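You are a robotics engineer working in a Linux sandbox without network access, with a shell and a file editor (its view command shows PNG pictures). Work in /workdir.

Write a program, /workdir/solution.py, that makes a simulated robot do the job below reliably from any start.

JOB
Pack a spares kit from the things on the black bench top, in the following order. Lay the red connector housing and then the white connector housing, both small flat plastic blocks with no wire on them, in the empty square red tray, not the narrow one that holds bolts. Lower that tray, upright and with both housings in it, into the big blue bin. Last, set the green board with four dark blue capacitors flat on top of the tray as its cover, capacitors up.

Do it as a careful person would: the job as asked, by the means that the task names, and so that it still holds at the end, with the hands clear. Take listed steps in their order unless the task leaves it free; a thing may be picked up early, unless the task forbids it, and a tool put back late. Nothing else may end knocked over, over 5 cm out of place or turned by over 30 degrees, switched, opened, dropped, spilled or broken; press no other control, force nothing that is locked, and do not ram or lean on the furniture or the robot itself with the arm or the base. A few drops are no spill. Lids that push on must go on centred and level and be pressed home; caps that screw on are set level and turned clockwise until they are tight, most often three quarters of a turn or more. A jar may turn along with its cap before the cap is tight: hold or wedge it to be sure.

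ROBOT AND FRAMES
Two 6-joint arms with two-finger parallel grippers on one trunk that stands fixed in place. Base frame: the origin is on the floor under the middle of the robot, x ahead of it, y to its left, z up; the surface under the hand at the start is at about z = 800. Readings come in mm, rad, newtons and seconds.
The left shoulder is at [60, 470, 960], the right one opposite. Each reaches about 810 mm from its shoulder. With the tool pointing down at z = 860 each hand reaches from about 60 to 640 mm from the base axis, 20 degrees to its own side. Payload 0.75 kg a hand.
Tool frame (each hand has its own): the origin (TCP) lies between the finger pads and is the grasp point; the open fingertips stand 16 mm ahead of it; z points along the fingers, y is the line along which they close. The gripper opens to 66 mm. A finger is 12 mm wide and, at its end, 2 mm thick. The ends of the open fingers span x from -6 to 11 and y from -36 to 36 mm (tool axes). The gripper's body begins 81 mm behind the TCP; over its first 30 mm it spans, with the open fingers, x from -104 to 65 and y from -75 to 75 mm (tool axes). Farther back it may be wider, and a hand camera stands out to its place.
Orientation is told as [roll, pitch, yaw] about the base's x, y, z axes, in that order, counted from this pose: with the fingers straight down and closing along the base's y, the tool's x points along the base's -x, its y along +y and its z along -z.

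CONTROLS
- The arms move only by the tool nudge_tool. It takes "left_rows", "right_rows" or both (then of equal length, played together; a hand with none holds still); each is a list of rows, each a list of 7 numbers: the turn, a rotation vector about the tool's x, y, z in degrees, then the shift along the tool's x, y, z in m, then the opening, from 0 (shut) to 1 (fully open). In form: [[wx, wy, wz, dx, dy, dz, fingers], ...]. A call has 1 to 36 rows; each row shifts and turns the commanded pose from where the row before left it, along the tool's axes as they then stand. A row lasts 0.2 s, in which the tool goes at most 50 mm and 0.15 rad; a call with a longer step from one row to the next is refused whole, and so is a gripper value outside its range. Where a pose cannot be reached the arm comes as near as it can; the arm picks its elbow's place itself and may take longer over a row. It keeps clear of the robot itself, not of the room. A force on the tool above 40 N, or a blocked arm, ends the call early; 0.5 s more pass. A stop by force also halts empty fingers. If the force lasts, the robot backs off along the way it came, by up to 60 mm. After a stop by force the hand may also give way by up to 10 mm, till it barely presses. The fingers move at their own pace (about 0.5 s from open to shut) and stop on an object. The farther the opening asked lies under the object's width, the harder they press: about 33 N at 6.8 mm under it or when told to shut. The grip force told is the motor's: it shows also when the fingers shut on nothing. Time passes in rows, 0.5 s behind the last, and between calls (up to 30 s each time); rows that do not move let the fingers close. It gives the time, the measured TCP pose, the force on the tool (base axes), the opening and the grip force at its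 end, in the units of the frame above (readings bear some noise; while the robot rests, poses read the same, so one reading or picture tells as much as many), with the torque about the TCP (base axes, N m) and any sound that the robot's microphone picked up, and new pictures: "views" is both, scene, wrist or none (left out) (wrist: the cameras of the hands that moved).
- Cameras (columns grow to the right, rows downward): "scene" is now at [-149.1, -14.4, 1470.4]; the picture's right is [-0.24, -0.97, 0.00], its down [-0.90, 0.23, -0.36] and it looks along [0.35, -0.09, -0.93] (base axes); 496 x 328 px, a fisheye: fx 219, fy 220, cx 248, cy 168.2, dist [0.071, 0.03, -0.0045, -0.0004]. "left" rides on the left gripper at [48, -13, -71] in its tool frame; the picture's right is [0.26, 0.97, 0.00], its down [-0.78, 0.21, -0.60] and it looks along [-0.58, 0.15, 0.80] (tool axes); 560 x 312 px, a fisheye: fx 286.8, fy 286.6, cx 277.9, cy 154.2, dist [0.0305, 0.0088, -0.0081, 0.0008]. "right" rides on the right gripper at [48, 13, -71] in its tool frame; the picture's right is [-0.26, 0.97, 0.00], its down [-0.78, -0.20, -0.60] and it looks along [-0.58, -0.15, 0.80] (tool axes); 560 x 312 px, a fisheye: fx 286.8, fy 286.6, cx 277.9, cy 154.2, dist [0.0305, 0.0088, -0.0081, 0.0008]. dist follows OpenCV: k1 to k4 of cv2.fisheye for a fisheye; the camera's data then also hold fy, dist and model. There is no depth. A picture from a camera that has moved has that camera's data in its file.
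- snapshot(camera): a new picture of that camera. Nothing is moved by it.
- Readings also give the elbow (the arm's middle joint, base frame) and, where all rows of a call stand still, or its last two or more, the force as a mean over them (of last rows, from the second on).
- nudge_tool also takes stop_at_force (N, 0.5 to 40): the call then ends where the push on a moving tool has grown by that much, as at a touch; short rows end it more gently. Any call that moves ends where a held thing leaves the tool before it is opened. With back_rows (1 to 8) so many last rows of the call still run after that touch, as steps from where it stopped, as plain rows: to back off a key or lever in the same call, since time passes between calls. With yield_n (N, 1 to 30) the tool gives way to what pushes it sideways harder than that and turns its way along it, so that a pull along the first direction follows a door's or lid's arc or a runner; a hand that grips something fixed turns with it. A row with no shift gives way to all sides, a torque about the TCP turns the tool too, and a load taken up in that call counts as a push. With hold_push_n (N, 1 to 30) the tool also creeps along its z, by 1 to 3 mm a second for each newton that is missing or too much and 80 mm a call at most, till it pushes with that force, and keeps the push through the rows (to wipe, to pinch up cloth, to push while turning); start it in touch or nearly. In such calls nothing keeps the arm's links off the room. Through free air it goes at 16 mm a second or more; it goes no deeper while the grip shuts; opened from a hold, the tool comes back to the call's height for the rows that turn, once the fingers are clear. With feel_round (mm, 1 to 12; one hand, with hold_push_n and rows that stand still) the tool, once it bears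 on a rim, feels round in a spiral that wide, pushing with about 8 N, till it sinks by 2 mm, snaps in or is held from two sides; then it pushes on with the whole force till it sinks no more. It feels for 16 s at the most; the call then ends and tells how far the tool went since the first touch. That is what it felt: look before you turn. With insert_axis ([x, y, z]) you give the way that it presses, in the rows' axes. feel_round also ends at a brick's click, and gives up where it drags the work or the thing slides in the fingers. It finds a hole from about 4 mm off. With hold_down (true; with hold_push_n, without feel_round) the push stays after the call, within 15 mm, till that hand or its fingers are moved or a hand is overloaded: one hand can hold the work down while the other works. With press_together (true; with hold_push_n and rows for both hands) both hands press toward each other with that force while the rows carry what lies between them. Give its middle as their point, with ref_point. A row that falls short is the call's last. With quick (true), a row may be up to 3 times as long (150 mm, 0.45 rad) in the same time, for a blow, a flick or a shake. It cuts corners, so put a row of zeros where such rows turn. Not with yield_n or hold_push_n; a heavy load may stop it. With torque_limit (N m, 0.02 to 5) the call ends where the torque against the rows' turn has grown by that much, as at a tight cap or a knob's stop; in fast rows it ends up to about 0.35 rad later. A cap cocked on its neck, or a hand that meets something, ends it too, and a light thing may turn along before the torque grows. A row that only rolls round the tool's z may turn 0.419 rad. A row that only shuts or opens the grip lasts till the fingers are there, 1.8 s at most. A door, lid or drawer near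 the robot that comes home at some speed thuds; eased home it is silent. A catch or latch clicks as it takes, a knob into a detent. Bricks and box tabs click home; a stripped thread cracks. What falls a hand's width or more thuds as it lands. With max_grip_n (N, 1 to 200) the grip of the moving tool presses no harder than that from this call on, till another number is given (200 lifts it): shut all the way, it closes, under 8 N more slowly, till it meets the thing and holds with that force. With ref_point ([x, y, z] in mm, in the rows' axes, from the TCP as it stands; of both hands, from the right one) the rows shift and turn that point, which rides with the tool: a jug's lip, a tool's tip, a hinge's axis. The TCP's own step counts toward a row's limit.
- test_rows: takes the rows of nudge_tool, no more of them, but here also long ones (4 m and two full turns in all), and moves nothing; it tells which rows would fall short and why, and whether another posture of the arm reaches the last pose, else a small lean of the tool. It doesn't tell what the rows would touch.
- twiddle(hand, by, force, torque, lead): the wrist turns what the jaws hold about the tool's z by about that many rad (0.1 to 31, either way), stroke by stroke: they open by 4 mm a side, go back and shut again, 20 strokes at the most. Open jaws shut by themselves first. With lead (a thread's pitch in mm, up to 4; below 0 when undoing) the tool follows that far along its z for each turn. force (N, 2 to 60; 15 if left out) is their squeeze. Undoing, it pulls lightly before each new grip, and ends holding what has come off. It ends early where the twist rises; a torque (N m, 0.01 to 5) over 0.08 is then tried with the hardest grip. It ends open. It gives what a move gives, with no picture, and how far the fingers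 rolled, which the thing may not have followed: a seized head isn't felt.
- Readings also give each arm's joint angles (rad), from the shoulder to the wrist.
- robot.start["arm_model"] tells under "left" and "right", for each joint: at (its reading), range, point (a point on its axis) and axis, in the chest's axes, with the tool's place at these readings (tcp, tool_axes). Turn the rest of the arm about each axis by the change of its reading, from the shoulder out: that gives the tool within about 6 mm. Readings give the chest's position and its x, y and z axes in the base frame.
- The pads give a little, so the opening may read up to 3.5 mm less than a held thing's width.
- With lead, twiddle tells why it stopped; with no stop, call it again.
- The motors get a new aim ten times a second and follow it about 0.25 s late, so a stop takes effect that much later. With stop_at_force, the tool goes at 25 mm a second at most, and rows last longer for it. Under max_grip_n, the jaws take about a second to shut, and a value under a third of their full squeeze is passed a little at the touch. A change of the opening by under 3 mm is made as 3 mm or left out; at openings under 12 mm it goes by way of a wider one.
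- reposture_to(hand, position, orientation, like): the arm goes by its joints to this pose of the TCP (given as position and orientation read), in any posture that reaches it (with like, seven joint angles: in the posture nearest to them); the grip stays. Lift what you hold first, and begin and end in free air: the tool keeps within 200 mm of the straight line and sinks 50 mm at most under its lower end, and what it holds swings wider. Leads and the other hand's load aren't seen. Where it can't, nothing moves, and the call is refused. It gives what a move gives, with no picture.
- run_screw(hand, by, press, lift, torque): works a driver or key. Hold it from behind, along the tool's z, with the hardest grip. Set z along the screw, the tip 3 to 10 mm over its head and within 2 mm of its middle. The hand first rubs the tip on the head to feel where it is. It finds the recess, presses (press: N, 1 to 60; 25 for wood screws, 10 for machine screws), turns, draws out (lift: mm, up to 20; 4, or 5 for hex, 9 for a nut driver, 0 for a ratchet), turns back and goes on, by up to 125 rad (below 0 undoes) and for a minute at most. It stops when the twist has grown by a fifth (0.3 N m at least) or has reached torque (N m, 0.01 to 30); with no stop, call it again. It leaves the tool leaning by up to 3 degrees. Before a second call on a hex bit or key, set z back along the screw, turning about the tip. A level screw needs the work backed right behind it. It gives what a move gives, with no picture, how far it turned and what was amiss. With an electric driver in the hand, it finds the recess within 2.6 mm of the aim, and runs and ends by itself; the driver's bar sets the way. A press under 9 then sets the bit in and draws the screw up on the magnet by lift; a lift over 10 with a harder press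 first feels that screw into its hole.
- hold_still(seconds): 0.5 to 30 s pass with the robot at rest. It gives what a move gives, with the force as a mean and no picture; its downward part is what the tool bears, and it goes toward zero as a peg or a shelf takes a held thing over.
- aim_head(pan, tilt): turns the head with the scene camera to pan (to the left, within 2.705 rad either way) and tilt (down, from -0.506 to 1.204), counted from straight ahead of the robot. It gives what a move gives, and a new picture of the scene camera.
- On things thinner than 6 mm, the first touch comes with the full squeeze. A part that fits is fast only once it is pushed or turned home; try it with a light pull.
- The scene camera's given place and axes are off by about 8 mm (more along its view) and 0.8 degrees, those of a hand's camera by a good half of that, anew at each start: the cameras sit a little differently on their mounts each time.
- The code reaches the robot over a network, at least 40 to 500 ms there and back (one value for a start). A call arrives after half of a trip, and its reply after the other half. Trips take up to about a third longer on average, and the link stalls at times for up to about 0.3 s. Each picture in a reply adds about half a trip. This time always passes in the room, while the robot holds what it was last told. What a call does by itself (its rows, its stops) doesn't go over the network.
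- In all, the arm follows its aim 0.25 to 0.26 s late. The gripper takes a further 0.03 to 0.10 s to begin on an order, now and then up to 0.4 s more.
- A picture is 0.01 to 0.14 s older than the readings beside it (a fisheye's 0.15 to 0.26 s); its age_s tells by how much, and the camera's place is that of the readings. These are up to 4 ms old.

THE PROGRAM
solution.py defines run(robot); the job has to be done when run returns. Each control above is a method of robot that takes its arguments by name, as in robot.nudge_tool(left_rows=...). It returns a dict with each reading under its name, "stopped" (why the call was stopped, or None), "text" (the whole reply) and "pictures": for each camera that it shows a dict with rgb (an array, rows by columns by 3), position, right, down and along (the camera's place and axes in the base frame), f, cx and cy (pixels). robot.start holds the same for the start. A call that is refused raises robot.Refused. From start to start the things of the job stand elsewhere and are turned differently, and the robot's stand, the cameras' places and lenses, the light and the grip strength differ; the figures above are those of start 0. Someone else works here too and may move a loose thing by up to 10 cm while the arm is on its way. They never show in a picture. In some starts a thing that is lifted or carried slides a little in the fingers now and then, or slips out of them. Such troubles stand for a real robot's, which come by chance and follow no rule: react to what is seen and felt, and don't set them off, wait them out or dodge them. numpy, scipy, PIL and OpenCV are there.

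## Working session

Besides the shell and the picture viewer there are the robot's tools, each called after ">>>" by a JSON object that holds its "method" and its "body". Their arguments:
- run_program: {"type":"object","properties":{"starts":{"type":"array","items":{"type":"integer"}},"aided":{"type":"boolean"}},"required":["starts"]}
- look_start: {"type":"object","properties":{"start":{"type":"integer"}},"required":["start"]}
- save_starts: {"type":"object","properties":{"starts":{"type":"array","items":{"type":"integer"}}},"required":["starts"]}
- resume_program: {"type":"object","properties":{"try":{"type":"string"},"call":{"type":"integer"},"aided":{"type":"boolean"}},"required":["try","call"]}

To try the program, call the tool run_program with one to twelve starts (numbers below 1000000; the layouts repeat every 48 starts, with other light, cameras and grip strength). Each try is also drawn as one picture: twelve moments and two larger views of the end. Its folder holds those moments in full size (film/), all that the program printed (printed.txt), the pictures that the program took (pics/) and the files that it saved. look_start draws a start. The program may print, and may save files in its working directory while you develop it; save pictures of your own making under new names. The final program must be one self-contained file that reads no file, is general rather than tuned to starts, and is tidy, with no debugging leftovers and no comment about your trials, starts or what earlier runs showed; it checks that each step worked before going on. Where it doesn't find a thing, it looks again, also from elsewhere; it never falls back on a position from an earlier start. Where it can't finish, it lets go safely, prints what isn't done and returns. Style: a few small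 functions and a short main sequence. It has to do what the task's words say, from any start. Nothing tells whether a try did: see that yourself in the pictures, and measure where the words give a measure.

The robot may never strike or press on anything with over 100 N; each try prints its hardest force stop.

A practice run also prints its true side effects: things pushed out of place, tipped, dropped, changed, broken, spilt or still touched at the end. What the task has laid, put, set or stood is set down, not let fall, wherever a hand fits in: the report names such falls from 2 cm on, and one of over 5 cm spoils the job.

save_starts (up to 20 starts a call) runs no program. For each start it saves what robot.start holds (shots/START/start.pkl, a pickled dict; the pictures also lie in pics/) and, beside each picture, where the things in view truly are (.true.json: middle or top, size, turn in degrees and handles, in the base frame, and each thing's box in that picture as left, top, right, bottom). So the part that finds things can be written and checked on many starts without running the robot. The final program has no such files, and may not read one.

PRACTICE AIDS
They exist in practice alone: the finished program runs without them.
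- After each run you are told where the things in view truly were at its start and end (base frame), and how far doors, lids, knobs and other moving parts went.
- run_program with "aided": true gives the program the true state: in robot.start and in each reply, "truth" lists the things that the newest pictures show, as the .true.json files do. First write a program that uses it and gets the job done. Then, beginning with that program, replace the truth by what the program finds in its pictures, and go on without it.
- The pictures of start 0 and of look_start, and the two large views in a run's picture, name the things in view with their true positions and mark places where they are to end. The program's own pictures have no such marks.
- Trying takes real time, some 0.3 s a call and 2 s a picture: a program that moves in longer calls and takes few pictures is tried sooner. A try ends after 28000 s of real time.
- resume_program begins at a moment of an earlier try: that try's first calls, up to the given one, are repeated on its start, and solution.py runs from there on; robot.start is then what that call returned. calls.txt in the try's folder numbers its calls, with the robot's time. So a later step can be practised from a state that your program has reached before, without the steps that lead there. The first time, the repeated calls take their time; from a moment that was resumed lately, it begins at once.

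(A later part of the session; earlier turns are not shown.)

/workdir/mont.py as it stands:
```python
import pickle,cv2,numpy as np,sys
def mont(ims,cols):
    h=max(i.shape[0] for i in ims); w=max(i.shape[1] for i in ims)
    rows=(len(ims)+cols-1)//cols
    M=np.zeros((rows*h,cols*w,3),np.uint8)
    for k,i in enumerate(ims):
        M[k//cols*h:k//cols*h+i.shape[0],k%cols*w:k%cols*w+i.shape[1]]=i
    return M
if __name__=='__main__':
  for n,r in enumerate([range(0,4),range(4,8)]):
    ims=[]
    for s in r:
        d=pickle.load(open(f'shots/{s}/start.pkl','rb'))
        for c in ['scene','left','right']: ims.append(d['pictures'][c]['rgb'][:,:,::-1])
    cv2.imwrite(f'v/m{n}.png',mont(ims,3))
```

```bash
cd /workdir && cat mk.sh && wc -l src/*.py && cat src/a_geom.py src/b_shapes.py src/c_vision.py
```

```text
cat src/[a-f]_*.py > lib.py
cat lib.py dbg.py > solution.py
  108 src/a_geom.py
  119 src/b_shapes.py
  162 src/c_vision.py
  169 src/d_arm.py
  149 src/e_bench.py
  184 src/f_job.py
  891 total
"""Pack a spares kit: two housings into the tray, the tray into the bin, the board on top.

Lengths are in mm, angles in rad, poses are 4 x 4 matrices in the base frame.
A thing's pose has its origin in the middle of its underside.
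"""
import itertools
from collections import namedtuple

import cv2
import numpy as np
from numpy.linalg import inv, norm
from scipy.optimize import least_squares
from scipy.spatial.transform import Rotation

BENCH = 800.0                           # height of the bench top
BENCH_AREA = ((150, 650), (-560, 560))  # x and y spans in which loose things are sought
SAFE = 950.0                            # height of the TCP at which an empty hand clears all things
SAG = 32.0                              # how far a rising hand may stay below its command
TIP = 16.0                              # fingertips ahead of the TCP
WRIST = 200.0                           # wrist centre behind the TCP
REACH = 590.0                           # shoulder to wrist centre, short of a stretched arm
WIDEST = 66.0                           # full opening of the gripper
DOWN = np.diag([-1.0, 1.0, -1.0, 1.0])  # fingers down, closing along y


class Failed(Exception):
    """A step did not work, and may be tried again."""


class Lost(Exception):
    """A thing is nowhere to be seen."""


# ---------------------------------------------------------------- geometry

def shift(x=0.0, y=0.0, z=0.0):
    pose = np.eye(4)
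    pose[:3, 3] = x, y, z
    return pose


def turn(x=0.0, y=0.0, z=0.0):
    pose = np.eye(4)
    pose[:3, :3] = Rotation.from_rotvec([x, y, z]).as_matrix()
    return pose


def about(point, rotation):
    return shift(*point) @ rotation @ shift(*-point)


def rotvec(pose):
    return Rotation.from_matrix(pose[:3, :3]).as_rotvec()


def apply(pose, points):
    return np.asarray(points, float) @ pose[:3, :3].T + pose[:3, 3]


def wrap(angle, period=2 * np.pi):
    return (angle + period / 2) % period - period / 2


def lean_of(axis):
    """Rotation vector that takes the vertical onto this axis."""
    side = np.cross([0, 0, 1], axis)
    return side / (norm(side) + 1e-12) * np.arctan2(norm(side), axis[2])


def yaw_of(pose):
    level = turn(*-lean_of(pose[:3, 2])) @ pose
    return np.arctan2(level[1, 0], level[0, 0])


def tilt_of(pose):
    return norm(lean_of(pose[:3, 2]))


def apart(a, b):
    """Level distance between two poses."""
    return norm(a[:2, 3] - b[:2, 3])


def ring(length, width, radius, z, centre=(0, 0)):
    """Points round a level rectangle with rounded corners."""
    points = []
    for quarter, corner in enumerate([(1, 1), (-1, 1), (-1, -1), (1, -1)]):
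        middle = centre + np.multiply(corner, (length / 2 - radius, width / 2 - radius))
        for angle in (quarter + np.linspace(0, 1, 5 if radius else 1)) * np.pi / 2:
            points.append([*(middle + radius * np.array([np.cos(angle), np.sin(angle)])), z])
    return np.array(points)


def prism(length, width, radius, low, high, centre=(0, 0)):
    return np.vstack([ring(length, width, radius, z, centre) for z in (low, high)])


def lattice(centre, half, step=10):
    """Points that fill a box."""
    axes = [np.linspace(c - h, c + h, int(2 * h / step) + 2) for c, h in zip(centre, half)]
    return np.stack(np.meshgrid(*axes), -1).reshape(-1, 3)


def both_fingers(points, gap):
    """One finger's points, given from its pad outward, for both sides of the gap."""
    return [(np.array(points, float) + (0, gap / 2, 0)) * (1, side, 1) for side in (1, -1)]


# ---------------------------------------------------------------- the things and the hand

# Each colour is a function of red, green and blue, with the levels for "surely not" and "surely".
COLOURS = {
    "red": (lambda r, g, b: r - g, 15, 45),
    "pink": (lambda r, g, b: r + b - 2 * g, 30, 100),
    "white": (lambda r, g, b: np.minimum(np.minimum(r, g), b), 95, 160),
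    "blue": (lambda r, g, b: b - r, 25, 60),
    "green": (lambda r, g, b: g - b / 2, 48, 75),
    "violet": (lambda r, g, b: b - g, 20, 50),
    "lid": (lambda r, g, b: g - b, -50, -20),
    "dark": (lambda r, g, b: -np.clip(np.maximum(np.maximum(r, g), b), 75, 135), -135, -75),
}

# pose: the tool in the thing's frame; hover: height above it for the last look;
# opening, release: of the fingers; gaps: between which they read when they hold the thing.
Grasp = namedtuple("Grasp", "pose hover opening release gaps cost")


class Shape:
    """A thing's model.

    parts: (colour, corner points of a convex body, number of outline samples)
    faces: (colour, level outline, width of the unlike border round it), for the coarse search
    blocks: (centre, half size) of boxes that the hand has to keep clear of
    masts: convex bodies that hide the outline of the first part
    """

    def __init__(self, name, parts, faces=(), blocks=(), grasps=(), masts=(), period=np.pi, lowest=-1.0):
        self.name, self.parts, self.faces, self.blocks = name, parts, faces, blocks
        self.grasps, self.masts, self.period, self.lowest = grasps, masts, period, lowest
        self.size = np.ptp(np.vstack([part[1] for part in parts]), axis=0)


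def headings(count):
    return [turn(z=2 * np.pi * index / count) for index in range(count)]


def housing_shape(name, colour):
    """A housing is pinched across its width or, failing that, its length, fingertips near the bench."""
    grasps = [Grasp(heading @ shift(z=1.5 + 5 * abs(pitch)) @ turn(y=pitch) @ shift(z=TIP) @ DOWN,
                    28, width + 20, width + 8, (4, width + 8), 2 * abs(pitch) + width / 20)
              for heading, width in zip(headings(4), (14, 28, 14, 28))
              for pitch in (0, -0.22, 0.22, -0.42, 0.42, -0.6, 0.6)]
    return Shape(name, [(colour, prism(28, 14, 0, 0, 9), 40)], [(colour, ring(30, 16, 0, 7), 9)],
                 [((0, 0, 4.5), (14, 7, 4.5))], grasps)


def tray_grasps():
    """The tray is pinched in the middle of a wall, the fingers leaning as the wall does."""
    return [Grasp(heading @ shift(0, -wall, TRAY_HEIGHT) @ turn(x=0.37) @ shift(z=-12) @ turn(y=pitch)
                  @ shift(z=TIP) @ side @ DOWN, 36, 30, 28, (0.5, 7), 3 * abs(pitch))
            for heading, wall in zip(headings(4), (49.5, 52, 49.5, 52))
            for side in headings(2) for pitch in (0, -0.2, 0.2, -0.4, 0.4)]


def board_grasps():
    """The board is taken across its capacitors, a finger in the notch between each pair."""
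    return [Grasp(shift(*CLUSTER, BOARD_HEIGHT - 25) @ heading @ turn(y=pitch) @ shift(z=TIP) @ DOWN,
                  42, WIDEST, WIDEST, (50, 64.5), 5 * abs(pitch))
            for heading in headings(4) for pitch in (0, -0.18, 0.18)]


def walls(length, width, thickness, height):
    along = [((0, side * (width - thickness) / 2, height / 2), (length / 2, thickness / 2, height / 2))
             for side in (1, -1)]
    across = [((side * (length - thickness) / 2, 0, height / 2), (thickness / 2, width / 2, height / 2))
              for side in (1, -1)]
    return along + across


def hand_points(opening):
    """Points all over the fingers, their rail and the camera's mount, in the tool's frame."""
    finger = []
    for depth in range(-16, 82, 6):
        width, thickness = (np.interp(depth, (-16, 14, 46), sizes) for sizes in ((6, 15, 28), (2, 15, 26)))
        finger += itertools.product((-width, 0, width), (0, thickness / 2, thickness), [-depth])
    body = [((0, 0, -96), (25, 75, 15)), ((-20, 0, -96), (85, 30, 15)), ((52, 0, -78), (13, 25, 12))]
    return np.vstack(both_fingers(finger, opening) + [lattice(*box, step=14) for box in body])


FLOOR, TRAY_HEIGHT, BIN_HEIGHT, BOARD_HEIGHT = 3.0, 22.0, 80.0, 51.0
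CAPACITORS = np.array([(-37.6, -4.0), (-38.6, 30.0), (-4.6, -6.0), (-4.6, 29.0)])
CLUSTER = CAPACITORS.mean(axis=0)

RED = housing_shape("red housing", "pink")
WHITE = housing_shape("white housing", "white")
TRAY = Shape("tray",
             [("red", np.vstack([prism(118, 113, 19, 20.5, TRAY_HEIGHT), ring(81, 76, 5, 0)]), 80)],
             [("red", ring(118, 113, 19, TRAY_HEIGHT), 14)], walls(118, 113, 16, TRAY_HEIGHT), tray_grasps())
BIN = Shape("bin",
            [("blue", np.vstack([prism(214, 274, 19, 78.5, BIN_HEIGHT), ring(180, 240, 8, 0)]), 100)],
            [("blue", ring(214, 274, 19, BIN_HEIGHT), 20)], walls(214, 274, 14, BIN_HEIGHT))
BOARD = Shape("board",
              [("green", prism(126, 106, 0, 1, 2.6), 80)]
              + [("lid", ring(22.8, 22.8, 11.4, 50.8, centre), 16) for centre in CAPACITORS],
              [("green", ring(126, 106, 0, 2), 12), ("violet", ring(66, 66, 16, 48, CLUSTER), 12)],
              [((0, 0, 9), (63, 53, 9)), ((*CLUSTER, 25.5), (33, 33, 25.5))], board_grasps(),
              [prism(35, 35, 17.5, 2, 52, centre) for centre in CAPACITORS], 2 * np.pi)
HOUSINGS = (RED, WHITE)

FINGER_END = [(6, 2, 16), (6, 0, 16), (-3.8, 0, 16), (12.1, 14.9, -14), (-21.5, 4.9, -34)]
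FINGER_FRONT = FINGER_END + [(15, 21, -28), (15, 3, -28), (-21.5, 25, -34)]
FINGER_BACK = [(x, y, z) for x in (17, -30) for y, z in ((3, -28), (36, -28), (3, -60), (45, -60))]
FINGERS = Shape("fingers", [("dark", end, 60) for end in both_fingers(FINGER_END, WIDEST)], lowest=-13)

# support: what the thing goes in or on; seats: its good poses there; play: how far from the support's
# middle it may end; landmark: what is looked at before it is set down.
Step = namedtuple("Step", "support seats play landmark")
IN_TRAY = Step(TRAY, [side @ shift(17, 0, FLOOR) @ heading for side in headings(8) for heading in headings(12)],
               (40, 38), TRAY)
STEPS = {
    RED: IN_TRAY,
    WHITE: IN_TRAY,
    TRAY: Step(BIN, [shift(0, y, FLOOR) @ heading for y in (-38, 38) for heading in headings(4)], (22, 54), BIN),
    BOARD: Step(TRAY, [shift(z=TRAY_HEIGHT) @ heading for heading in headings(2)], (8, 8), BIN),
}


# ---------------------------------------------------------------- seeing

# fitting: the share of the visible outline that lies on edges; visible: the share of the outline in sight.
Fit = namedtuple("Fit", "pose fitting visible")


def camera_pose(picture):
    pose = shift(*picture["position"])
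    axes = np.column_stack([picture["right"], picture["down"], picture["along"]])
    pose[:3, :3] = Rotation.from_matrix(axes).as_matrix()
    return pose


class View:
    """A picture with its camera's pose, and the bodies that block its sight."""

    def __init__(self, picture, camera, screens=()):
        self.picture, self.camera = picture, camera
        self.rgb = cv2.split(cv2.GaussianBlur(picture["rgb"].astype(np.float32), (0, 0), 0.7))
        self.clear = self.uncovered(screens)

    def project(self, points):
        lens = self.picture
        x, y, z = np.moveaxis(apply(inv(self.camera), points), -1, 0)
        off_axis = np.hypot(x, y) + 1e-9
        angle = np.minimum(np.arctan2(off_axis, z), 1.6)
        scale = angle * np.polyval([*lens["dist"][::-1], 1], angle ** 2) / off_axis
        return np.stack([lens["cx"] + lens["f"] * scale * x, lens["cy"] + lens["fy"] * scale * y], -1)

    def uncovered(self, bodies):
        """Mask of the pixels away from these convex bodies and from the picture's edge."""
        mask = np.ones(self.rgb[0].shape, np.float32)
        share = np.linspace(0, 0.5, 3)[:, None, None, None]
        for body in bodies:
            pixels = self.project((body[:, None] * share + body * (1 - share)).reshape(-1, 3))
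            cv2.fillConvexPoly(mask, cv2.convexHull(pixels.round().astype(np.int32)), 0)
        return cv2.erode(mask, np.ones((5, 5), np.uint8), borderValue=0)

    def colour(self, name):
        return COLOURS[name][0](*self.rgb)

    def likeness(self, name):
        """From -1 (not this colour) to 1 (this colour); 0 where the sight is blocked."""
        low, high = COLOURS[name][1:]
        return np.clip(2 * (self.colour(name) - low) / (high - low) - 1, -1, 1) * self.clear


def sample(image, pixels):
    """The image's values at these places, 0 outside it."""
    grid = pixels.reshape(len(pixels), -1, 2).astype(np.float32)
    return cv2.remap(image, grid, None, cv2.INTER_LINEAR).reshape(pixels.shape[:-1])


def stencil(outline, border, yaw, cell):
    """Weights that reward a face's colour inside its outline and punish it in the border."""
    half = int((norm(outline[:, :2], axis=1).max() + border) / cell) + 2
    inside = np.zeros((2 * half + 1,) * 2, np.uint8)
    corners = apply(turn(z=yaw), outline)[:, :2] / cell + half
    cv2.fillConvexPoly(inside, (corners * 16).round().astype(np.int32), 1, shift=4)
    around = (cv2.distanceTransform(1 - inside, cv2.DIST_L2, 3) * cell <= border) & (inside == 0)
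    return (inside / inside.sum() - around / around.sum()).astype(np.float32) / 2


def search(view, shape, area, level, count=1):
    """The best places for a shape that stands at this level, as (score, pose), by colour alone."""
    cell = np.clip(np.ptp(shape.faces[0][1][:, 0]) / 40, 1.5, 5)
    margin = int(norm(shape.faces[0][1][:, :2], axis=1).max() / cell) + 8
    xs, ys = (np.arange(low - margin * cell, high + margin * cell, cell) for low, high in area)
    yaws = np.arange(0, shape.period, np.radians(7.5))
    scores = np.ones((len(yaws), len(ys), len(xs)), np.float32)
    for colour, outline, border in shape.faces:
        ground = np.stack(np.broadcast_arrays(xs, ys[:, None], level + outline[0, 2]), -1)
        plan = sample(view.likeness(colour), view.project(ground))
        for score, yaw in zip(scores, yaws):
            match = cv2.filter2D(plan, -1, stencil(outline, border, yaw, cell), borderType=cv2.BORDER_CONSTANT)
            score *= np.maximum(match, 0) ** (1 / len(shape.faces))
    scores, xs, ys = scores[:, margin:-margin, margin:-margin], xs[margin:-margin], ys[margin:-margin]
    found = []
    for _ in range(count):
        k, j, i = np.unravel_index(scores.argmax(), scores.shape)
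        found.append((float(scores[k, j, i]), shift(xs[i], ys[j], level) @ turn(z=yaws[k])))
        scores[:, np.hypot(xs - xs[i], ys[:, None] - ys[j]) < 30] = -1
    return found


def silhouette(body, eye, count):
    """Evenly spread points on a convex body's outline as seen from the eye, with their tangents."""
    sight = body - eye
    ahead = sight.mean(axis=0) / norm(sight.mean(axis=0))
    right = np.cross(np.eye(3)[np.abs(ahead).argmin()], ahead)
    flat = np.column_stack([sight @ right, sight @ np.cross(ahead, right)]) / (sight @ ahead)[:, None]
    start = cv2.convexHull(1000 * flat.astype(np.float32), returnPoints=False).ravel()
    end = np.roll(start, -1)
    marks = np.r_[0, np.cumsum(norm(flat[end] - flat[start], axis=1))]
    where = np.interp((np.arange(count) + 0.5) / count * marks[-1], marks, np.arange(len(marks)))
    side = where.astype(int)
    tangents = body[end[side]] - body[start[side]]
    return body[start[side]] + tangents * (where - side)[:, None], tangents


def match_edges(view, shape, pose, span):
    """For each outline sample in sight: its point, the edge pixel within span, its normal, its strength."""
    steps = np.arange(-span - 1, span + 1.01, 0.25)
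    matches = []
    for index, (colour, body, count) in enumerate(shape.parts):
        points, tangents = silhouette(body, (inv(pose) @ view.camera)[:3, 3], count)
        pixels = view.project(apply(pose, points))
        normals = (view.project(apply(pose, points + 0.01 * tangents)) - pixels)[:, ::-1] * (1, -1)
        normals /= norm(normals, axis=1, keepdims=True) + 1e-12
        clear = view.clear * view.uncovered([apply(pose, mast) for mast in shape.masts if index == 0])
        lines = pixels[:, None] + normals[:, None] * steps[:, None]
        profiles = sample(view.colour(colour), lines)
        falls = (profiles[:, :-8] - profiles[:, 8:]) * (sample(clear, lines[:, 4:-4]) > 0.99)
        best = (falls * (1 - 0.4 * (steps[4:-4] / (span + 2)) ** 2)).argmax(axis=1)
        edges = pixels + normals * steps[best + 4, None]
        seen = (sample(clear, pixels) > 0.99) & (points[:, 2] > shape.lowest)
        matches.append([column[seen] for column in (points, edges, normals, falls.max(axis=1))])
    return [np.concatenate(column) for column in zip(*matches)]


def fit(view, shape, guess, pivot, spread, spans=(14, 8, 4, 2, 2)):
    """Lay the shape's outline on the picture's edges.

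    spread: how far the guess may be off, in tilts about the pivot, in yaw and in shifts.
    """
    def posed(change):
        tilt_x, tilt_y, yaw, *step = change * spread
        return about(pivot, turn(tilt_x, tilt_y)) @ shift(*step) @ about(guess[:3, 3], turn(z=yaw)) @ guess

    def misfit(change):
        return ((view.project(apply(posed(change), points)) - edges) * normals).sum(axis=1)

    def cost(change):
        return np.r_[weights * misfit(change), change]

    change = np.zeros(6)
    for span in spans:
        points, edges, normals, strength = match_edges(view, shape, posed(change), span)
        if len(points) < 8:
            return Fit(guess, 0, 0)
        for _ in range(3):
            weights = (strength > 10) / np.hypot(max(0.7, span / 4), misfit(change))
            change = least_squares(cost, change, method="lm", max_nfev=20).x
    fitting = (strength > 10) & (np.abs(misfit(change)) < 1.2)
    return Fit(posed(change), fitting.mean(), len(points) / sum(part[2] for part in shape.parts))


def refit(view, shape, guess, pivot, doubt):
    """Fit a shape that should be near the guess. doubt: of the camera's tilt and of its height."""
    size = np.ptp(view.project(apply(guess, shape.faces[0][1])), axis=0).max()
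    spans = np.clip(np.round(size * np.array([0.14, 0.08, 0.04, 0.02, 0])), 2, (24, 14, 8, 4, 2))
    return fit(view, shape, guess, pivot, np.array([doubt[0], doubt[0], 0.3, 25, 25, doubt[1]]), spans)


def locate(view, shape, area, level, pivot, doubt):
    """Search for a standing shape and fit it, in each quarter turn that its outline nearly allows."""
    quarters = headings(4)[:1 if shape in HOUSINGS else round(shape.period / (np.pi / 2))]
    fits = [refit(view, shape, place @ quarter, pivot, doubt)
            for score, place in search(view, shape, area, level, 2) if score > 0.12 for quarter in quarters]
    return max(fits, key=lambda tried: tried.fitting * min(tried.visible, 0.4), default=Fit(None, 0, 0))
```

```bash
cd /workdir && cat src/d_arm.py src/e_bench.py
```

```text
# ---------------------------------------------------------------- the arms

class Arm:
    """One arm. It takes and gives true poses: the readings, corrected by what its camera has seen."""

    def __init__(self, robot, side):
        self.robot, self.side = robot, side
        start = robot.start
        self.shoulder = np.add(start["arm_model"][side]["point"][1], start["chest position"])
        self.home = shift(250, 0.85 * self.shoulder[1], 1050) @ DOWN
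        self.twist, self.rise = np.eye(4), 0.0
        self.read(start)
        self.command, self.opening = self.reading, WIDEST
        self.mount = inv(self.reading) @ camera_pose(start["pictures"][side])

    def read(self, reply):
        self.reading = shift(*reply[self.side + "_position"])
        orientation = Rotation.from_euler("xyz", reply[self.side + "_orientation"])
        self.reading[:3, :3] = orientation.as_matrix() @ DOWN[:3, :3]
        self.gap, self.joints = reply[self.side + "_finger_gap"], list(reply[self.side + "_joint angles"])

    def as_true(self, pose):
        return shift(z=self.rise) @ about(pose[:3, 3], self.twist) @ pose

    def as_read(self, pose):
        return shift(z=-self.rise) @ about(pose[:3, 3], inv(self.twist)) @ pose

    @property
    def pose(self):
        return self.as_true(self.reading)

    def bearing(self, point):
        return np.arctan2(*(point - self.shoulder)[1::-1])

    def span(self, pose):
        """The way from the shoulder to the wrist centre."""
        return apply(self.as_read(pose), (0, 0, -WRIST)) - self.shoulder

    def posture(self, pose):
        """The wrist's x and y, the TCP's z, the tool's lean in its own axes, its yaw from the arm's bearing."""
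        wrist, upright = apply(pose, (0, 0, -WRIST)), pose @ DOWN
        yaw = yaw_of(upright)
        lean = lean_of((turn(z=-yaw) @ upright)[:3, 2])
        return np.r_[wrist[:2], pose[2, 3], lean[:2], wrap(yaw - self.bearing(wrist))]

    def pose_in(self, posture):
        x, y, z, lean_x, lean_y, yaw = posture
        tool = turn(z=yaw + self.bearing(np.array([x, y, 0]))) @ turn(lean_x, lean_y) @ DOWN
        return shift(*(WRIST * tool[:2, 2] + (x, y)), z) @ tool

    def strain(self, pose):
        """How near the pose takes the arm to a limit or to a straight wrist; from 1 on it is too near."""
        span = self.span(pose)
        if not 200 < norm(span) < REACH:
            return np.inf
        slope = np.arccos(norm(span) / 606) - np.arcsin(span[2] / norm(span))
        forearm = np.r_[np.cos(slope) * span[:2] / norm(span[:2]), -np.sin(slope)]
        bend = np.arccos(forearm @ pose[:3, 2])
        return max(norm(span) / REACH, abs(self.posture(pose)[5]) / 2.7, 0.4 / bend, bend / 2.05)

    def raised(self, pose, height):
        """The pose at this height or above, drawn toward the shoulder as far as the reach demands."""
        pose = shift(z=max(0, height - pose[2, 3])) @ pose
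        x, y, z = self.span(pose)
        excess = max(0, 1 - np.sqrt(REACH ** 2 - z ** 2) / np.hypot(x, y))
        return shift(-excess * x, -excess * y) @ pose

    def route(self, start, end, pace):
        """Poses on a smooth way that stays in reach, and keeps a held thing as level as at both ends."""
        start, end = self.posture(start), self.posture(end)
        for count in itertools.count(1):
            shares = (1 - np.cos(np.linspace(0, np.pi, count + 1))) / 2
            path = [self.pose_in(start + (end - start) * share) for share in shares]
            steps = [inv(before) @ after for before, after in zip(path, path[1:])]
            if all(norm(step[:3, 3]) < 48 * pace and norm(rotvec(step)) < 0.145 for step in steps):
                return path[1:]

    def play(self, commands, **options):
        """Take the commanded pose through these. Returns the last reply."""
        rows = []
        for before, after in zip([self.command] + commands, commands):
            step = inv(before) @ after
            rows.append([*np.degrees(rotvec(step)), *(step[:3, 3] / 1000), self.opening / WIDEST])
        for first in range(0, len(rows), 36):
            reply = self.robot.nudge_tool(**{self.side + "_rows": np.array(rows[first:first + 36]).tolist()},
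                                          **options)
            self.read(reply)
            if reply["stopped"] or "out of reach" in reply["text"]:
                self.command = self.reading
                raise Failed(f"the {self.side} arm stopped short: {reply['stopped'] or 'out of reach'}")
        self.command = commands[-1]
        return reply

    def go(self, *poses, pace=1.0):
        legs = zip([self.as_true(self.command), *poses], poses)
        self.play([self.as_read(pose) for start, end in legs for pose in self.route(start, end, pace)])

    def lift(self, height):
        """Rise straight up. The joints' friction pulls a rising hand inward, so the command leads outward."""
        start = self.as_true(self.command)
        if start[2, 3] < height - 5:
            span = self.span(start)[:2]
            start = shift(*(4 * span / norm(span)), 15) @ start
            self.go(start, self.raised(start, height), pace=0.6)

    def travel(self, pose, height=SAFE):
        """Go up to the height, across, and down to the pose."""
        self.lift(height)
        self.go(self.raised(pose, height))
        if pose[2, 3] < height:
            self.go(pose, pace=0.6)

    def lower(self, pose):
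        """Come down in short steps, keeping the command's lead. Returns how far above the pose it ended."""
        while (above := self.pose[2, 3] - pose[2, 3]) > 1.5:
            lead = (self.command - self.reading)[:3, 3]
            if lead[2] < -4:
                break
            self.go(shift(*np.clip(lead[:2], -8, 8), lead[2] + max(0, above - 10)) @ pose, pace=0.2)
        return above

    def reset(self, pose):
        """Go by the joints to a pose in free air; the commanded pose is then known exactly."""
        aim = self.as_read(pose)
        orientation = Rotation.from_matrix((aim @ DOWN)[:3, :3]).as_euler("xyz")
        self.read(self.robot.reposture_to(hand=self.side, position=aim[:3, 3].tolist(),
                                          orientation=orientation.tolist(), like=self.joints))
        self.command = aim

    def park(self):
        if apart(self.pose, self.home) > 40 or self.pose[2, 3] < SAFE:
            self.travel(self.home)

    def grip(self, opening):
        self.opening = opening
        self.play([self.command] * 2)

    def view(self, screens=()):
        picture = self.play([self.command], views="wrist")["pictures"][self.side]
        fingers = both_fingers(FINGER_FRONT, self.gap) + both_fingers(FINGER_BACK, self.gap)
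        return View(picture, self.pose @ self.mount, [*screens, *(apply(self.pose, body) for body in fingers)])

    def vantage(self, shape, point, aside=0.0):
        """A pose from which the hand's camera has the whole of a thing at this point before it."""
        distance = 160 + 0.33 * shape.size.max()
        poses = [shift(*point) @ turn(z=self.bearing(point)) @ turn(y=-pitch)
                 @ shift(20 - 0.42 * distance, aside, distance) @ DOWN for pitch in np.arange(0, 0.7, 0.1)]
        return next((pose for pose in poses if self.strain(pose) < 0.97), self.raised(poses[-1], SAFE))

    def level(self, seen, level):
        """Correct the readings so that a thing seen standing at this level does so. Returns its pose."""
        upright = turn(*-lean_of(seen[:3, 2]))
        seen = about(self.pose[:3, 3], upright) @ seen
        self.twist, self.rise = upright @ self.twist, self.rise + level - seen[2, 3]
        return shift(z=level - seen[2, 3]) @ seen

    def calibrate_mount(self):
        """Find where the camera truly sits, from the open fingers against the room's bright wall."""
        for pitch in (1.1, 1.25, 0.95):
            self.go(shift(380, 0.64 * self.shoulder[1], 1150) @ turn(y=-pitch) @ DOWN)
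            view = View(self.view().picture, self.mount)
            fingers = fit(view, FINGERS, np.eye(4), self.mount[:3, 3],
                          np.array([0.006, 0.006, 0.006, 6, 6, 8]), (25, 18, 10, 5, 3, 2))
            if fingers.fitting > 0.8:
                self.mount = inv(fingers.pose) @ self.mount
                return
        print(f"The {self.side} camera does not make out its fingers; its place is taken as given.")


# ---------------------------------------------------------------- where the things are

class Bench:
    """The things' places as last seen, and the looking that keeps them true."""

    def __init__(self, robot, arms):
        self.robot, self.arms = robot, arms
        self.places = {}

    def use(self, arm):
        for other in self.arms:
            if other is not arm:
                other.park()

    def over(self, support, place):
        """Whether the place lies within the support's rim."""
        if support not in self.places:
            return False
        return (np.abs((inv(self.places[support]) @ place)[:2, 3]) < support.size[:2] / 2 - 10).all()

    def ground(self, shape, place):
        """The height at which the thing would stand at this place."""
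        in_bin = shape is not BIN and self.over(BIN, place)
        on_tray = shape not in (BIN, TRAY) and self.over(TRAY, place)
        return BENCH + in_bin * FLOOR + on_tray * (TRAY_HEIGHT if shape is BOARD else FLOOR)

    def settle(self, shape, place):
        """Note a thing's place; what it bears has gone with it."""
        if shape in (BIN, TRAY) and shape in self.places:
            motion = place @ inv(self.places[shape])
            for other, old in list(self.places.items()):
                if other not in (BIN, shape) and self.over(shape, old):
                    self.places[other] = motion @ old
        self.places[shape] = place

    def seated(self, shape):
        """Whether the thing is where its step is to leave it."""
        step = STEPS[shape]
        if shape not in self.places or step.support not in self.places:
            return False
        local = inv(self.places[step.support]) @ self.places[shape]
        inside = (np.abs(local[:2, 3]) < step.play).all()
        flat = tilt_of(local) < 0.08 and abs(local[2, 3] - step.seats[0][2, 3]) < 7
        square = abs(wrap(yaw_of(local), np.pi)) < 0.15
        return inside and (shape in HOUSINGS or flat) and (shape is not BOARD or square)

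    def room(self, points, leaving_out):
        """The least distance from the points to the things."""
        least = 100.0
        for shape, place in self.places.items():
            if shape not in leaving_out:
                centres, halves = np.transpose(shape.blocks, (1, 0, 2))
                beyond = np.abs(apply(inv(place), points)[:, None] - centres) - halves
                least = min(least, np.sqrt((np.maximum(beyond, 0) ** 2).sum(axis=2).min()))
        return least

    def screens(self, shape, held=None):
        """What may hide the thing or be taken for it: a held thing, and the board with its white parts."""
        screens = {BOARD: self.places.get(BOARD), **dict([held] if held else [])}
        return [apply(place, lattice(*block, step=500)) for other, place in screens.items()
                if other is not shape and place is not None for block in other.blocks]

    def sight(self, arm, shape, guess, reach=0, least=0.3, held=None):
        """Look for the thing at the guess, or within reach of it, from where the hand is.

        least: the share of its outline that has to be in sight. Notes and returns its place, or None.
        """
        view, pivot = arm.view(self.screens(shape, held)), arm.pose[:3, 3]
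        doubt = (0.005, 1.5) if shape in HOUSINGS else (0.04, 4) if reach else (0.01, 2)
        seen = refit(view, shape, guess, pivot, doubt)
        if reach and (seen.fitting < 0.9 or seen.visible < least):
            area = [(middle - reach, middle + reach) for middle in guess[:2, 3]]
            found = locate(view, shape, area, self.ground(shape, guess), pivot, doubt)
            seen = max(seen, found, key=lambda tried: tried.fitting * (tried.visible > least))
        if seen.fitting < 0.7 or seen.visible < least:
            return None
        place, level = seen.pose, self.ground(shape, seen.pose)
        if shape not in HOUSINGS and seen.visible > 0.5 and tilt_of(place) < 0.035 and abs(place[2, 3] - level) < 6:
            place = arm.level(place, level)
        self.settle(shape, place)
        return place

    def overview(self, pan=0.0, tilt=0.85):
        self.use(None)
        return self.robot.aim_head(pan=pan, tilt=tilt)["pictures"]["scene"]

    def glimpses(self, picture, shape):
        """Likely places of the thing in a picture of the head camera, the best first."""
        view = View(picture, camera_pose(picture), self.screens(shape))
        return [place for score, place in search(view, shape, BENCH_AREA, BENCH, 3) if score > 0.2]

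    def guesses(self, shape):
        """Where to look: where the thing was, where the head sees something like it, then all over."""
        if shape in self.places:
            yield self.places[shape]
        for pan, tilt in ((0, 0.85), (-0.3, 1.05)):
            yield from self.glimpses(self.overview(pan, tilt), shape)
        for y, x in itertools.product(range(-400, 401, 160), (280, 480)):
            yield shift(x, y, BENCH)

    def inspect(self, arm, shape, guess, aside=0.0):
        self.use(arm)
        arm.opening = WIDEST
        arm.travel(arm.vantage(shape, guess[:3, 3], aside))
        return self.sight(arm, shape, guess, reach=130)

    def find(self, shape, arm=None):
        """Find the thing with a hand's camera, that of the nearer hand unless one is named."""
        for guess in self.guesses(shape):
            nearer = min(self.arms, key=lambda arm: norm(guess[:3, 3] - arm.shoulder))
            if self.inspect(arm or nearer, shape, guess) is not None:
                return self.places[shape]
        self.places.pop(shape, None)
        raise Lost(f"the {shape.name} is not to be found")

    def calibrate(self, arm, shape):
        """Learn how the hand is truly turned: its tilt from a standing thing, its yaw from two looks at it."""
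        for _ in range(3):
            place = self.places[shape] = arm.level(self.find(shape, arm), BENCH)
            looks = [(self.inspect(arm, shape, place, aside), arm.pose) for aside in (-50, 50)]
            if all(seen is not None for seen, _ in looks):
                (seen_a, hand_a), (seen_b, hand_b) = looks
                moved = complex(*(hand_b - hand_a)[:2, 3])
                ratio = moved / (moved + complex(*(seen_a - seen_b)[:2, 3]))
                if abs(abs(ratio) - 1) < 0.06 and abs(np.angle(ratio)) < 0.15:
                    arm.twist = turn(z=np.angle(ratio)) @ arm.twist
                    self.places[shape] = about(hand_b[:3, 3], turn(z=np.angle(ratio))) @ seen_b
                    return
        print(f"The {arm.side} hand's yaw is taken as read.")

    def survey(self):
        picture = self.overview()
        for shape in (BOARD, BIN, TRAY, RED, WHITE):
            for place in self.glimpses(picture, shape)[:1]:
                self.places[shape] = place
        for arm, shape in zip(self.arms, (BOARD, BIN)):
            self.calibrate(arm, shape)
        for shape in (TRAY, WHITE):
            self.find(shape)

    def review(self, shape):
        """Look again at all that this thing's step may have changed."""
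        things = {RED: [TRAY, RED], WHITE: [TRAY, RED, WHITE]}.get(shape, [BIN, TRAY, RED, WHITE])
        if shape is BOARD and apart(self.find(BOARD), self.places[TRAY]) < 110:
            things = []
        for thing in things:
            self.find(thing)
```

```bash
cd /workdir && cat src/f_job.py dbg.py sv.py
```

```text
# ---------------------------------------------------------------- planning

# effort: how awkward and tight the move is; goal: the pose in which the thing is set down.
Plan = namedtuple("Plan", "effort arm grasp goal")


def loaded_hand(shape, grasp):
    """Points of the hand, open for the release, and of the thing in it, in the tool's frame."""
    load = np.vstack([lattice(*block) for block in shape.blocks])
    return np.vstack([hand_points(grasp.release), apply(inv(grasp.pose), load)])


def effort(bench, arm, tool, points, leaving_out):
    strain = arm.strain(tool)
    room = bench.room(apply(tool, points), leaving_out) if strain < 1 else 0
    return strain ** 12 + 6 / room if room > 2 else np.inf


def best_goal(bench, arm, shape, grasp, goals):
    """The easiest of the goals for a thing held in this grasp, as (effort, goal)."""
    points, beneath = loaded_hand(shape, grasp), (TRAY, *HOUSINGS) if shape is BOARD else ()
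    return min(((effort(bench, arm, goal @ grasp.pose, points, (shape, *beneath)), goal) for goal in goals),
               key=lambda option: option[0])


def plan_move(bench, shape, place, goals):
    """The easiest way for either hand to take the thing from the place to one of the goals."""
    best = Plan(np.inf, None, None, None)
    for arm, grasp in itertools.product(bench.arms, shape.grasps):
        taking = grasp.cost + effort(bench, arm, place @ grasp.pose, hand_points(grasp.opening), [shape])
        if taking < best.effort:
            setting, goal = best_goal(bench, arm, shape, grasp, goals)
            best = min(best, Plan(taking + setting, arm, grasp, goal), key=lambda plan: plan.effort)
    return best


def plan_relay(bench, shape, goals):
    """The easiest move to a free spot between the arms from which one of the goals can be reached."""
    radius = norm(shape.size[:2]) / 2
    footprint = ring(2 * radius, 2 * radius, radius, 5)
    spots = [shift(x, y, BENCH) for x in range(270, 391, 20) for y in range(-60, 121, 20)]
    rooms = [bench.room(apply(spot, np.vstack([footprint * share for share in (0, 0.3, 0.6, 0.8, 1)])), [shape])
             for spot in spots]
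    costs = [max(norm(spot[:3, 3] - arm.shoulder) for arm in bench.arms) + 1500 / (room + 1)
             for spot, room in zip(spots, rooms)]
    plans = []
    for index, heading in itertools.product(np.argsort(costs)[:5], headings(8)):
        spot = spots[index] @ heading
        first = plan_move(bench, shape, bench.places[shape], [spot])
        if first.arm:
            plans.append(first._replace(effort=first.effort + plan_move(bench, shape, spot, goals).effort))
    return min(plans, key=lambda plan: plan.effort, default=Plan(np.inf, None, None, None))


def seats(bench, shape):
    step = STEPS[shape]
    support = bench.places[step.support]
    return [shift(*support[:3, 3]) @ turn(z=yaw_of(support)) @ seat for seat in step.seats]


# ---------------------------------------------------------------- handling

def holding(arm, grasp):
    return arm.opening == 0 and grasp.gaps[0] < arm.gap < grasp.gaps[1]


def pick(bench, arm, shape, grasp):
    """Hover over the thing until it is seen where expected, then come down and grip it."""
    bench.use(arm)
    arm.opening = grasp.opening
    for _ in range(3):
        expected = bench.places[shape]
        arm.travel(shift(z=grasp.hover) @ expected @ grasp.pose)
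        seen = bench.sight(arm, shape, expected, least=0.2)
        if seen is None or apart(seen, expected) > 20:
            raise Failed(f"the {shape.name} is not where it was")
        if apart(seen @ grasp.pose, expected @ grasp.pose) < 5:
            break
    if arm.lower(seen @ grasp.pose) > 6:
        raise Failed(f"the fingers met something above the {shape.name}")
    arm.grip(0)
    if not holding(arm, grasp):
        raise Failed(f"the fingers missed the {shape.name}")


def carry(bench, arm, shape, grasp, tool):
    """Take the held thing above this pose of the tool, no higher than what is on the way demands."""
    points = loaded_hand(shape, grasp)
    for top in (TRAY_HEIGHT, BOARD_HEIGHT, BIN_HEIGHT):
        height = BENCH + top + 12 + grasp.pose[2, 3]
        way = arm.route(arm.raised(arm.pose, height), arm.raised(tool, height), 0.4)
        if all(bench.room(apply(pose, points), [shape]) > 10 for pose in way):
            break
    arm.travel(arm.raised(tool, height + SAG), height + SAG)
    if not holding(arm, grasp):
        raise Failed(f"the {shape.name} slipped out of the fingers")


def check_landmark(bench, arm, shape, grasp, goal):
    """Carry the thing over the near rim of what it goes into, and see that this still stands there."""
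    landmark = STEPS[shape].landmark
    tool = goal @ grasp.pose
    back = tool[:2, 0] / norm(tool[:2, 0])
    for rise in (0, 70):
        above_rim = shift(*(0.45 * landmark.size[0] * back), landmark.size[2] + rise) @ tool
        carry(bench, arm, shape, grasp, above_rim)
        held = shape, arm.pose @ inv(grasp.pose)
        if bench.sight(arm, landmark, bench.places[landmark], 130 if rise else 0, 0.15, held) is not None:
            return
    raise Failed(f"the {landmark.name} is not where it was")


def set_down(bench, arm, shape, grasp, goal, slack):
    """Lower the held thing onto the goal, and let go if it comes to bear within the slack above it."""
    tool = goal @ grasp.pose
    carry(bench, arm, shape, grasp, tool)
    arm.go(shift(z=28) @ tool, pace=0.5)
    if arm.lower(shift(z=-1) @ tool) > slack:
        raise Failed(f"the {shape.name} does not come down")
    arm.grip(grasp.release)
    bench.settle(shape, goal)
    arm.lift(SAFE)


def recover(bench, arm, shape, grasp):
    """After a mishap: get clear, and put back what is still in the hand."""
    if not holding(arm, grasp):
        arm.opening = max(arm.gap, grasp.release)
    arm.lift(arm.pose[2, 3] + 60)
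    arm.reset(arm.raised(arm.pose, arm.pose[2, 3] + 15))
    if holding(arm, grasp):
        set_down(bench, arm, shape, grasp, bench.places[shape], np.inf)


def advance(bench, shape):
    """Put the thing where its step wants it or, if no hand reaches both ends, part of the way."""
    plan = direct = plan_move(bench, shape, bench.find(shape), seats(bench, shape))
    if direct.effort == np.inf:
        plan = plan_relay(bench, shape, seats(bench, shape))
    if plan.effort == np.inf:
        raise Failed(f"no hand can move the {shape.name}")
    _, arm, grasp, goal = plan
    try:
        pick(bench, arm, shape, grasp)
        if plan is direct:
            check_landmark(bench, arm, shape, grasp, goal)
            setting, goal = best_goal(bench, arm, shape, grasp, seats(bench, shape))
            if setting == np.inf:
                raise Failed(f"the {shape.name}'s place has gone out of reach")
        set_down(bench, arm, shape, grasp, goal, 12)
    except Failed:
        recover(bench, arm, shape, grasp)
        raise


# ---------------------------------------------------------------- the job

def pending(bench):
    return [shape for shape in STEPS if not bench.seated(shape)]


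def run(robot):
    arms = [Arm(robot, "left"), Arm(robot, "right")]
    bench = Bench(robot, arms)
    try:
        for arm in arms:
            arm.calibrate_mount()
            arm.park()
            arm.reset(arm.home)
        bench.survey()
        for _ in range(16):
            if not pending(bench):
                break
            shape = pending(bench)[0]
            try:
                advance(bench, shape)
            except Failed as trouble:
                print(f"Trying again: {trouble}.")
            bench.review(shape)
        bench.use(None)
    except (Failed, Lost, robot.Refused) as trouble:
        print(f"Giving up: {trouble}.")
    for shape in pending(bench):
        print(f"Not done: the {shape.name} is not in its place.")

# ---- development harness
import pickle, traceback, time
np.set_printoptions(suppress=True, precision=1, linewidth=170)
LOG = []
NOTES = []
SIGHTS = []
TRUE = {'tray': 'red connector tray', 'bin': 'blue rework bin', 'board': 'capacitor board', 'red housing': 'connector housing', 'white housing': 'connector housing'}
def note(*a):
    NOTES.append('%3d %s' % (len(LOG) - 1, ' '.join(str(x) for x in a)))
_print = print
def print(*a):
    note('PRINT', *a); _print(len(LOG) - 1, *a)
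class Logged:
    def __init__(s, robot):
        s.robot = robot; s.start = robot.start; s.Refused = robot.Refused; LOG.append(('start', {}, robot.start))
    def __getattr__(s, name):
        def call(**k):
            r = getattr(s.robot, name)(**k); LOG.append((name, k, r)); return r
        return call
def truth(name, near=None):
    for n, k, r in LOG[::-1]:
        T = [t for t in r.get('truth', []) if t['name'] == name and 'centre' in t]
        if T:
            return min(T, key=lambda t: 0 if near is None else norm(np.subtract(t['centre'][:2], near[:2])))
FITS = []
_refit = refit
def refit(*a):
    f = _refit(*a); FITS.append(f); return f
_sight = Bench.sight
def sight(s, arm, shape, guess, reach=0, least=0.3, held=None):
    FITS.clear(); tw, rise = arm.twist, arm.rise
    scr = s.screens(shape, held); lvl = s.ground(shape, guess)
    p = _sight(s, arm, shape, guess, reach, least, held)
    SIGHTS.append(dict(i=len(LOG) - 1, side=arm.side, shape=shape.name, guess=guess, reach=reach, least=least, screens=scr, level=lvl, twist=tw, rise=rise, mount=arm.mount, place=p, held=held and held[0].name, fits=[tuple(f) for f in FITS]))
    t = truth(TRUE[shape.name], (guess if p is None else p)[:3, 3]); b = max(FITS, key=lambda f: f.fitting * (f.visible > least))
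    o = 'sight %s %s r%d first %.2f/%.2f best %.2f/%.2f' % (arm.side[0], shape.name[:5], reach, FITS[0].fitting, FITS[0].visible, b.fitting, b.visible)
    if p is None: o += ' NONE'
    else:
        o += ' at %s yaw %.1f tilt %.1f moved %.1f' % (p[:3, 3], np.degrees(yaw_of(p)), np.degrees(tilt_of(p)), apart(p, guess))
        if t: o += ' err %s %.1f' % (p[:2, 3] - t['centre'][:2], np.degrees(wrap(yaw_of(p) - np.radians(t['yaw']), np.pi / 2)))
    note(o, 'tw', np.degrees(rotvec(arm.twist)), '%.1f' % arm.rise)
    return p
Bench.sight = sight
_lower = Arm.lower
def lower(s, pose):
    n = len(LOG); e0 = (s.pose - pose)[:3, 3]; a = _lower(s, pose)
    note('lower', s.side[0], 'from', e0, 'to', (s.pose - pose)[:3, 3], 'lead', (s.command - s.reading)[:3, 3], 'calls', len(LOG) - n, 'stretch %.0f' % norm(s.span(pose)))
    return a
Arm.lower = lower
_grip = Arm.grip
def grip(s, o):
    _grip(s, o); note('grip', o, 'gap', s.gap, 'force', LOG[-1][2][s.side + '_gripper_force'])
Arm.grip = grip
_pick = pick
def pick(bench, arm, shape, grasp):
    note('PICK', arm.side, shape.name, 'grasp', [i for i, g in enumerate(shape.grasps) if g is grasp], 'lean %.0f' % np.degrees(tilt_of(grasp.pose @ DOWN)), 'open', grasp.opening, 't', LOG[-1][2]['t']); _pick(bench, arm, shape, grasp)
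_carry = carry
def carry(bench, arm, shape, grasp, tool):
    n = len(LOG)
    try: _carry(bench, arm, shape, grasp, tool)
    finally: note('carry underside', [round(r[arm.side + '_position'][2] + arm.rise - grasp.pose[2, 3] - BENCH) for _, _, r in LOG[n:]], 'lead', (arm.command - arm.reading)[:3, 3], 'gap', arm.gap)
_run = run
def run(robot):
    t0 = time.process_time()
    try:
        _run(Logged(robot))
    except Exception:
        note(traceback.format_exc()); _print(traceback.format_exc()[-600:])
    finally:
        note('END t', LOG[-1][2]['t'], 'cpu %.0f' % (time.process_time() - t0))
        pickle.dump(LOG, open('log.pkl', 'wb')); pickle.dump(SIGHTS, open('sights.pkl', 'wb')); open('notes.txt', 'w').write('\n'.join(NOTES) + '\n')
"""sv.py RUN:idx[,idx] ... [z=zoom] [c=cols]: draw the best fit of these sights"""
from lib import *
import pickle,sys
from mont import mont
SH={s.name:s for s in (RED,WHITE,TRAY,BIN,BOARD)}
_c={}
def load(run):
    if run not in _c:_c[run]=pickle.load(open(f'runs/{run}/log.pkl','rb')),pickle.load(open(f'runs/{run}/sights.pkl','rb'))
    return _c[run]
def rebuild(run,s):
    L,_=load(run)
    class R:start=L[0][2]
    a=Arm(R,s['side']);a.twist,a.rise,a.mount=s['twist'],s['rise'],s['mount'];r=L[s['i']][2];a.read(r);a.play=lambda *x,**k:r
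    return a,a.view(s['screens'])
def draw(v,shape,pose,zoom=1,crop=None,tag=''):
    im=v.picture['rgb'][:,:,::-1].copy();im[v.clear<.5]=im[v.clear<.5]*.6+(50,50,0)
    im=cv2.resize(im,None,fx=zoom,fy=zoom,interpolation=cv2.INTER_CUBIC)
    if pose is not None:
        pts,edges,normals,st=match_edges(v,shape,pose,2)
        if len(pts):
            u=v.project(apply(pose,pts));ok=(st>10)&(np.abs(((u-edges)*normals).sum(1))<1.2)
            for p,o in zip(u,ok):cv2.circle(im,tuple(((p+.5)*zoom-.5).round().astype(int)),1 if zoom<3 else 1,(0,255,0) if o else (0,255,255),-1)
        if crop:
            c=((v.project(pose[:3,3])+.5)*zoom).astype(int);im=cv2.getRectSubPix(im,(crop,crop),tuple(map(float,c)))
    cv2.putText(im,tag,(4,14),0,.5,(0,255,255),1);return im
if __name__=='__main__':
    o=dict(a.split('=') for a in sys.argv[1:] if '=' in a);z=float(o.get('z',1));ims=[]
    for a in sys.argv[1:]:
        if '=' in a:continue
        run,idx=a.split(':')
        for i in map(int,idx.split(',')):
            s=[s for s in load(run)[1] if s['i']==i][0];arm,v=rebuild(run,s);b=max(s['fits'],key=lambda f:f[1]*(f[2]>s['least']))
            ims.append(draw(v,SH[s['shape']],b[0],z,int(o.get('crop',0)),f'{run[-6:]} {i} {s["shape"]} {b[1]:.2f}'))
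    cv2.imwrite('v/a.png',mont(ims,int(o.get('c',3))))
```

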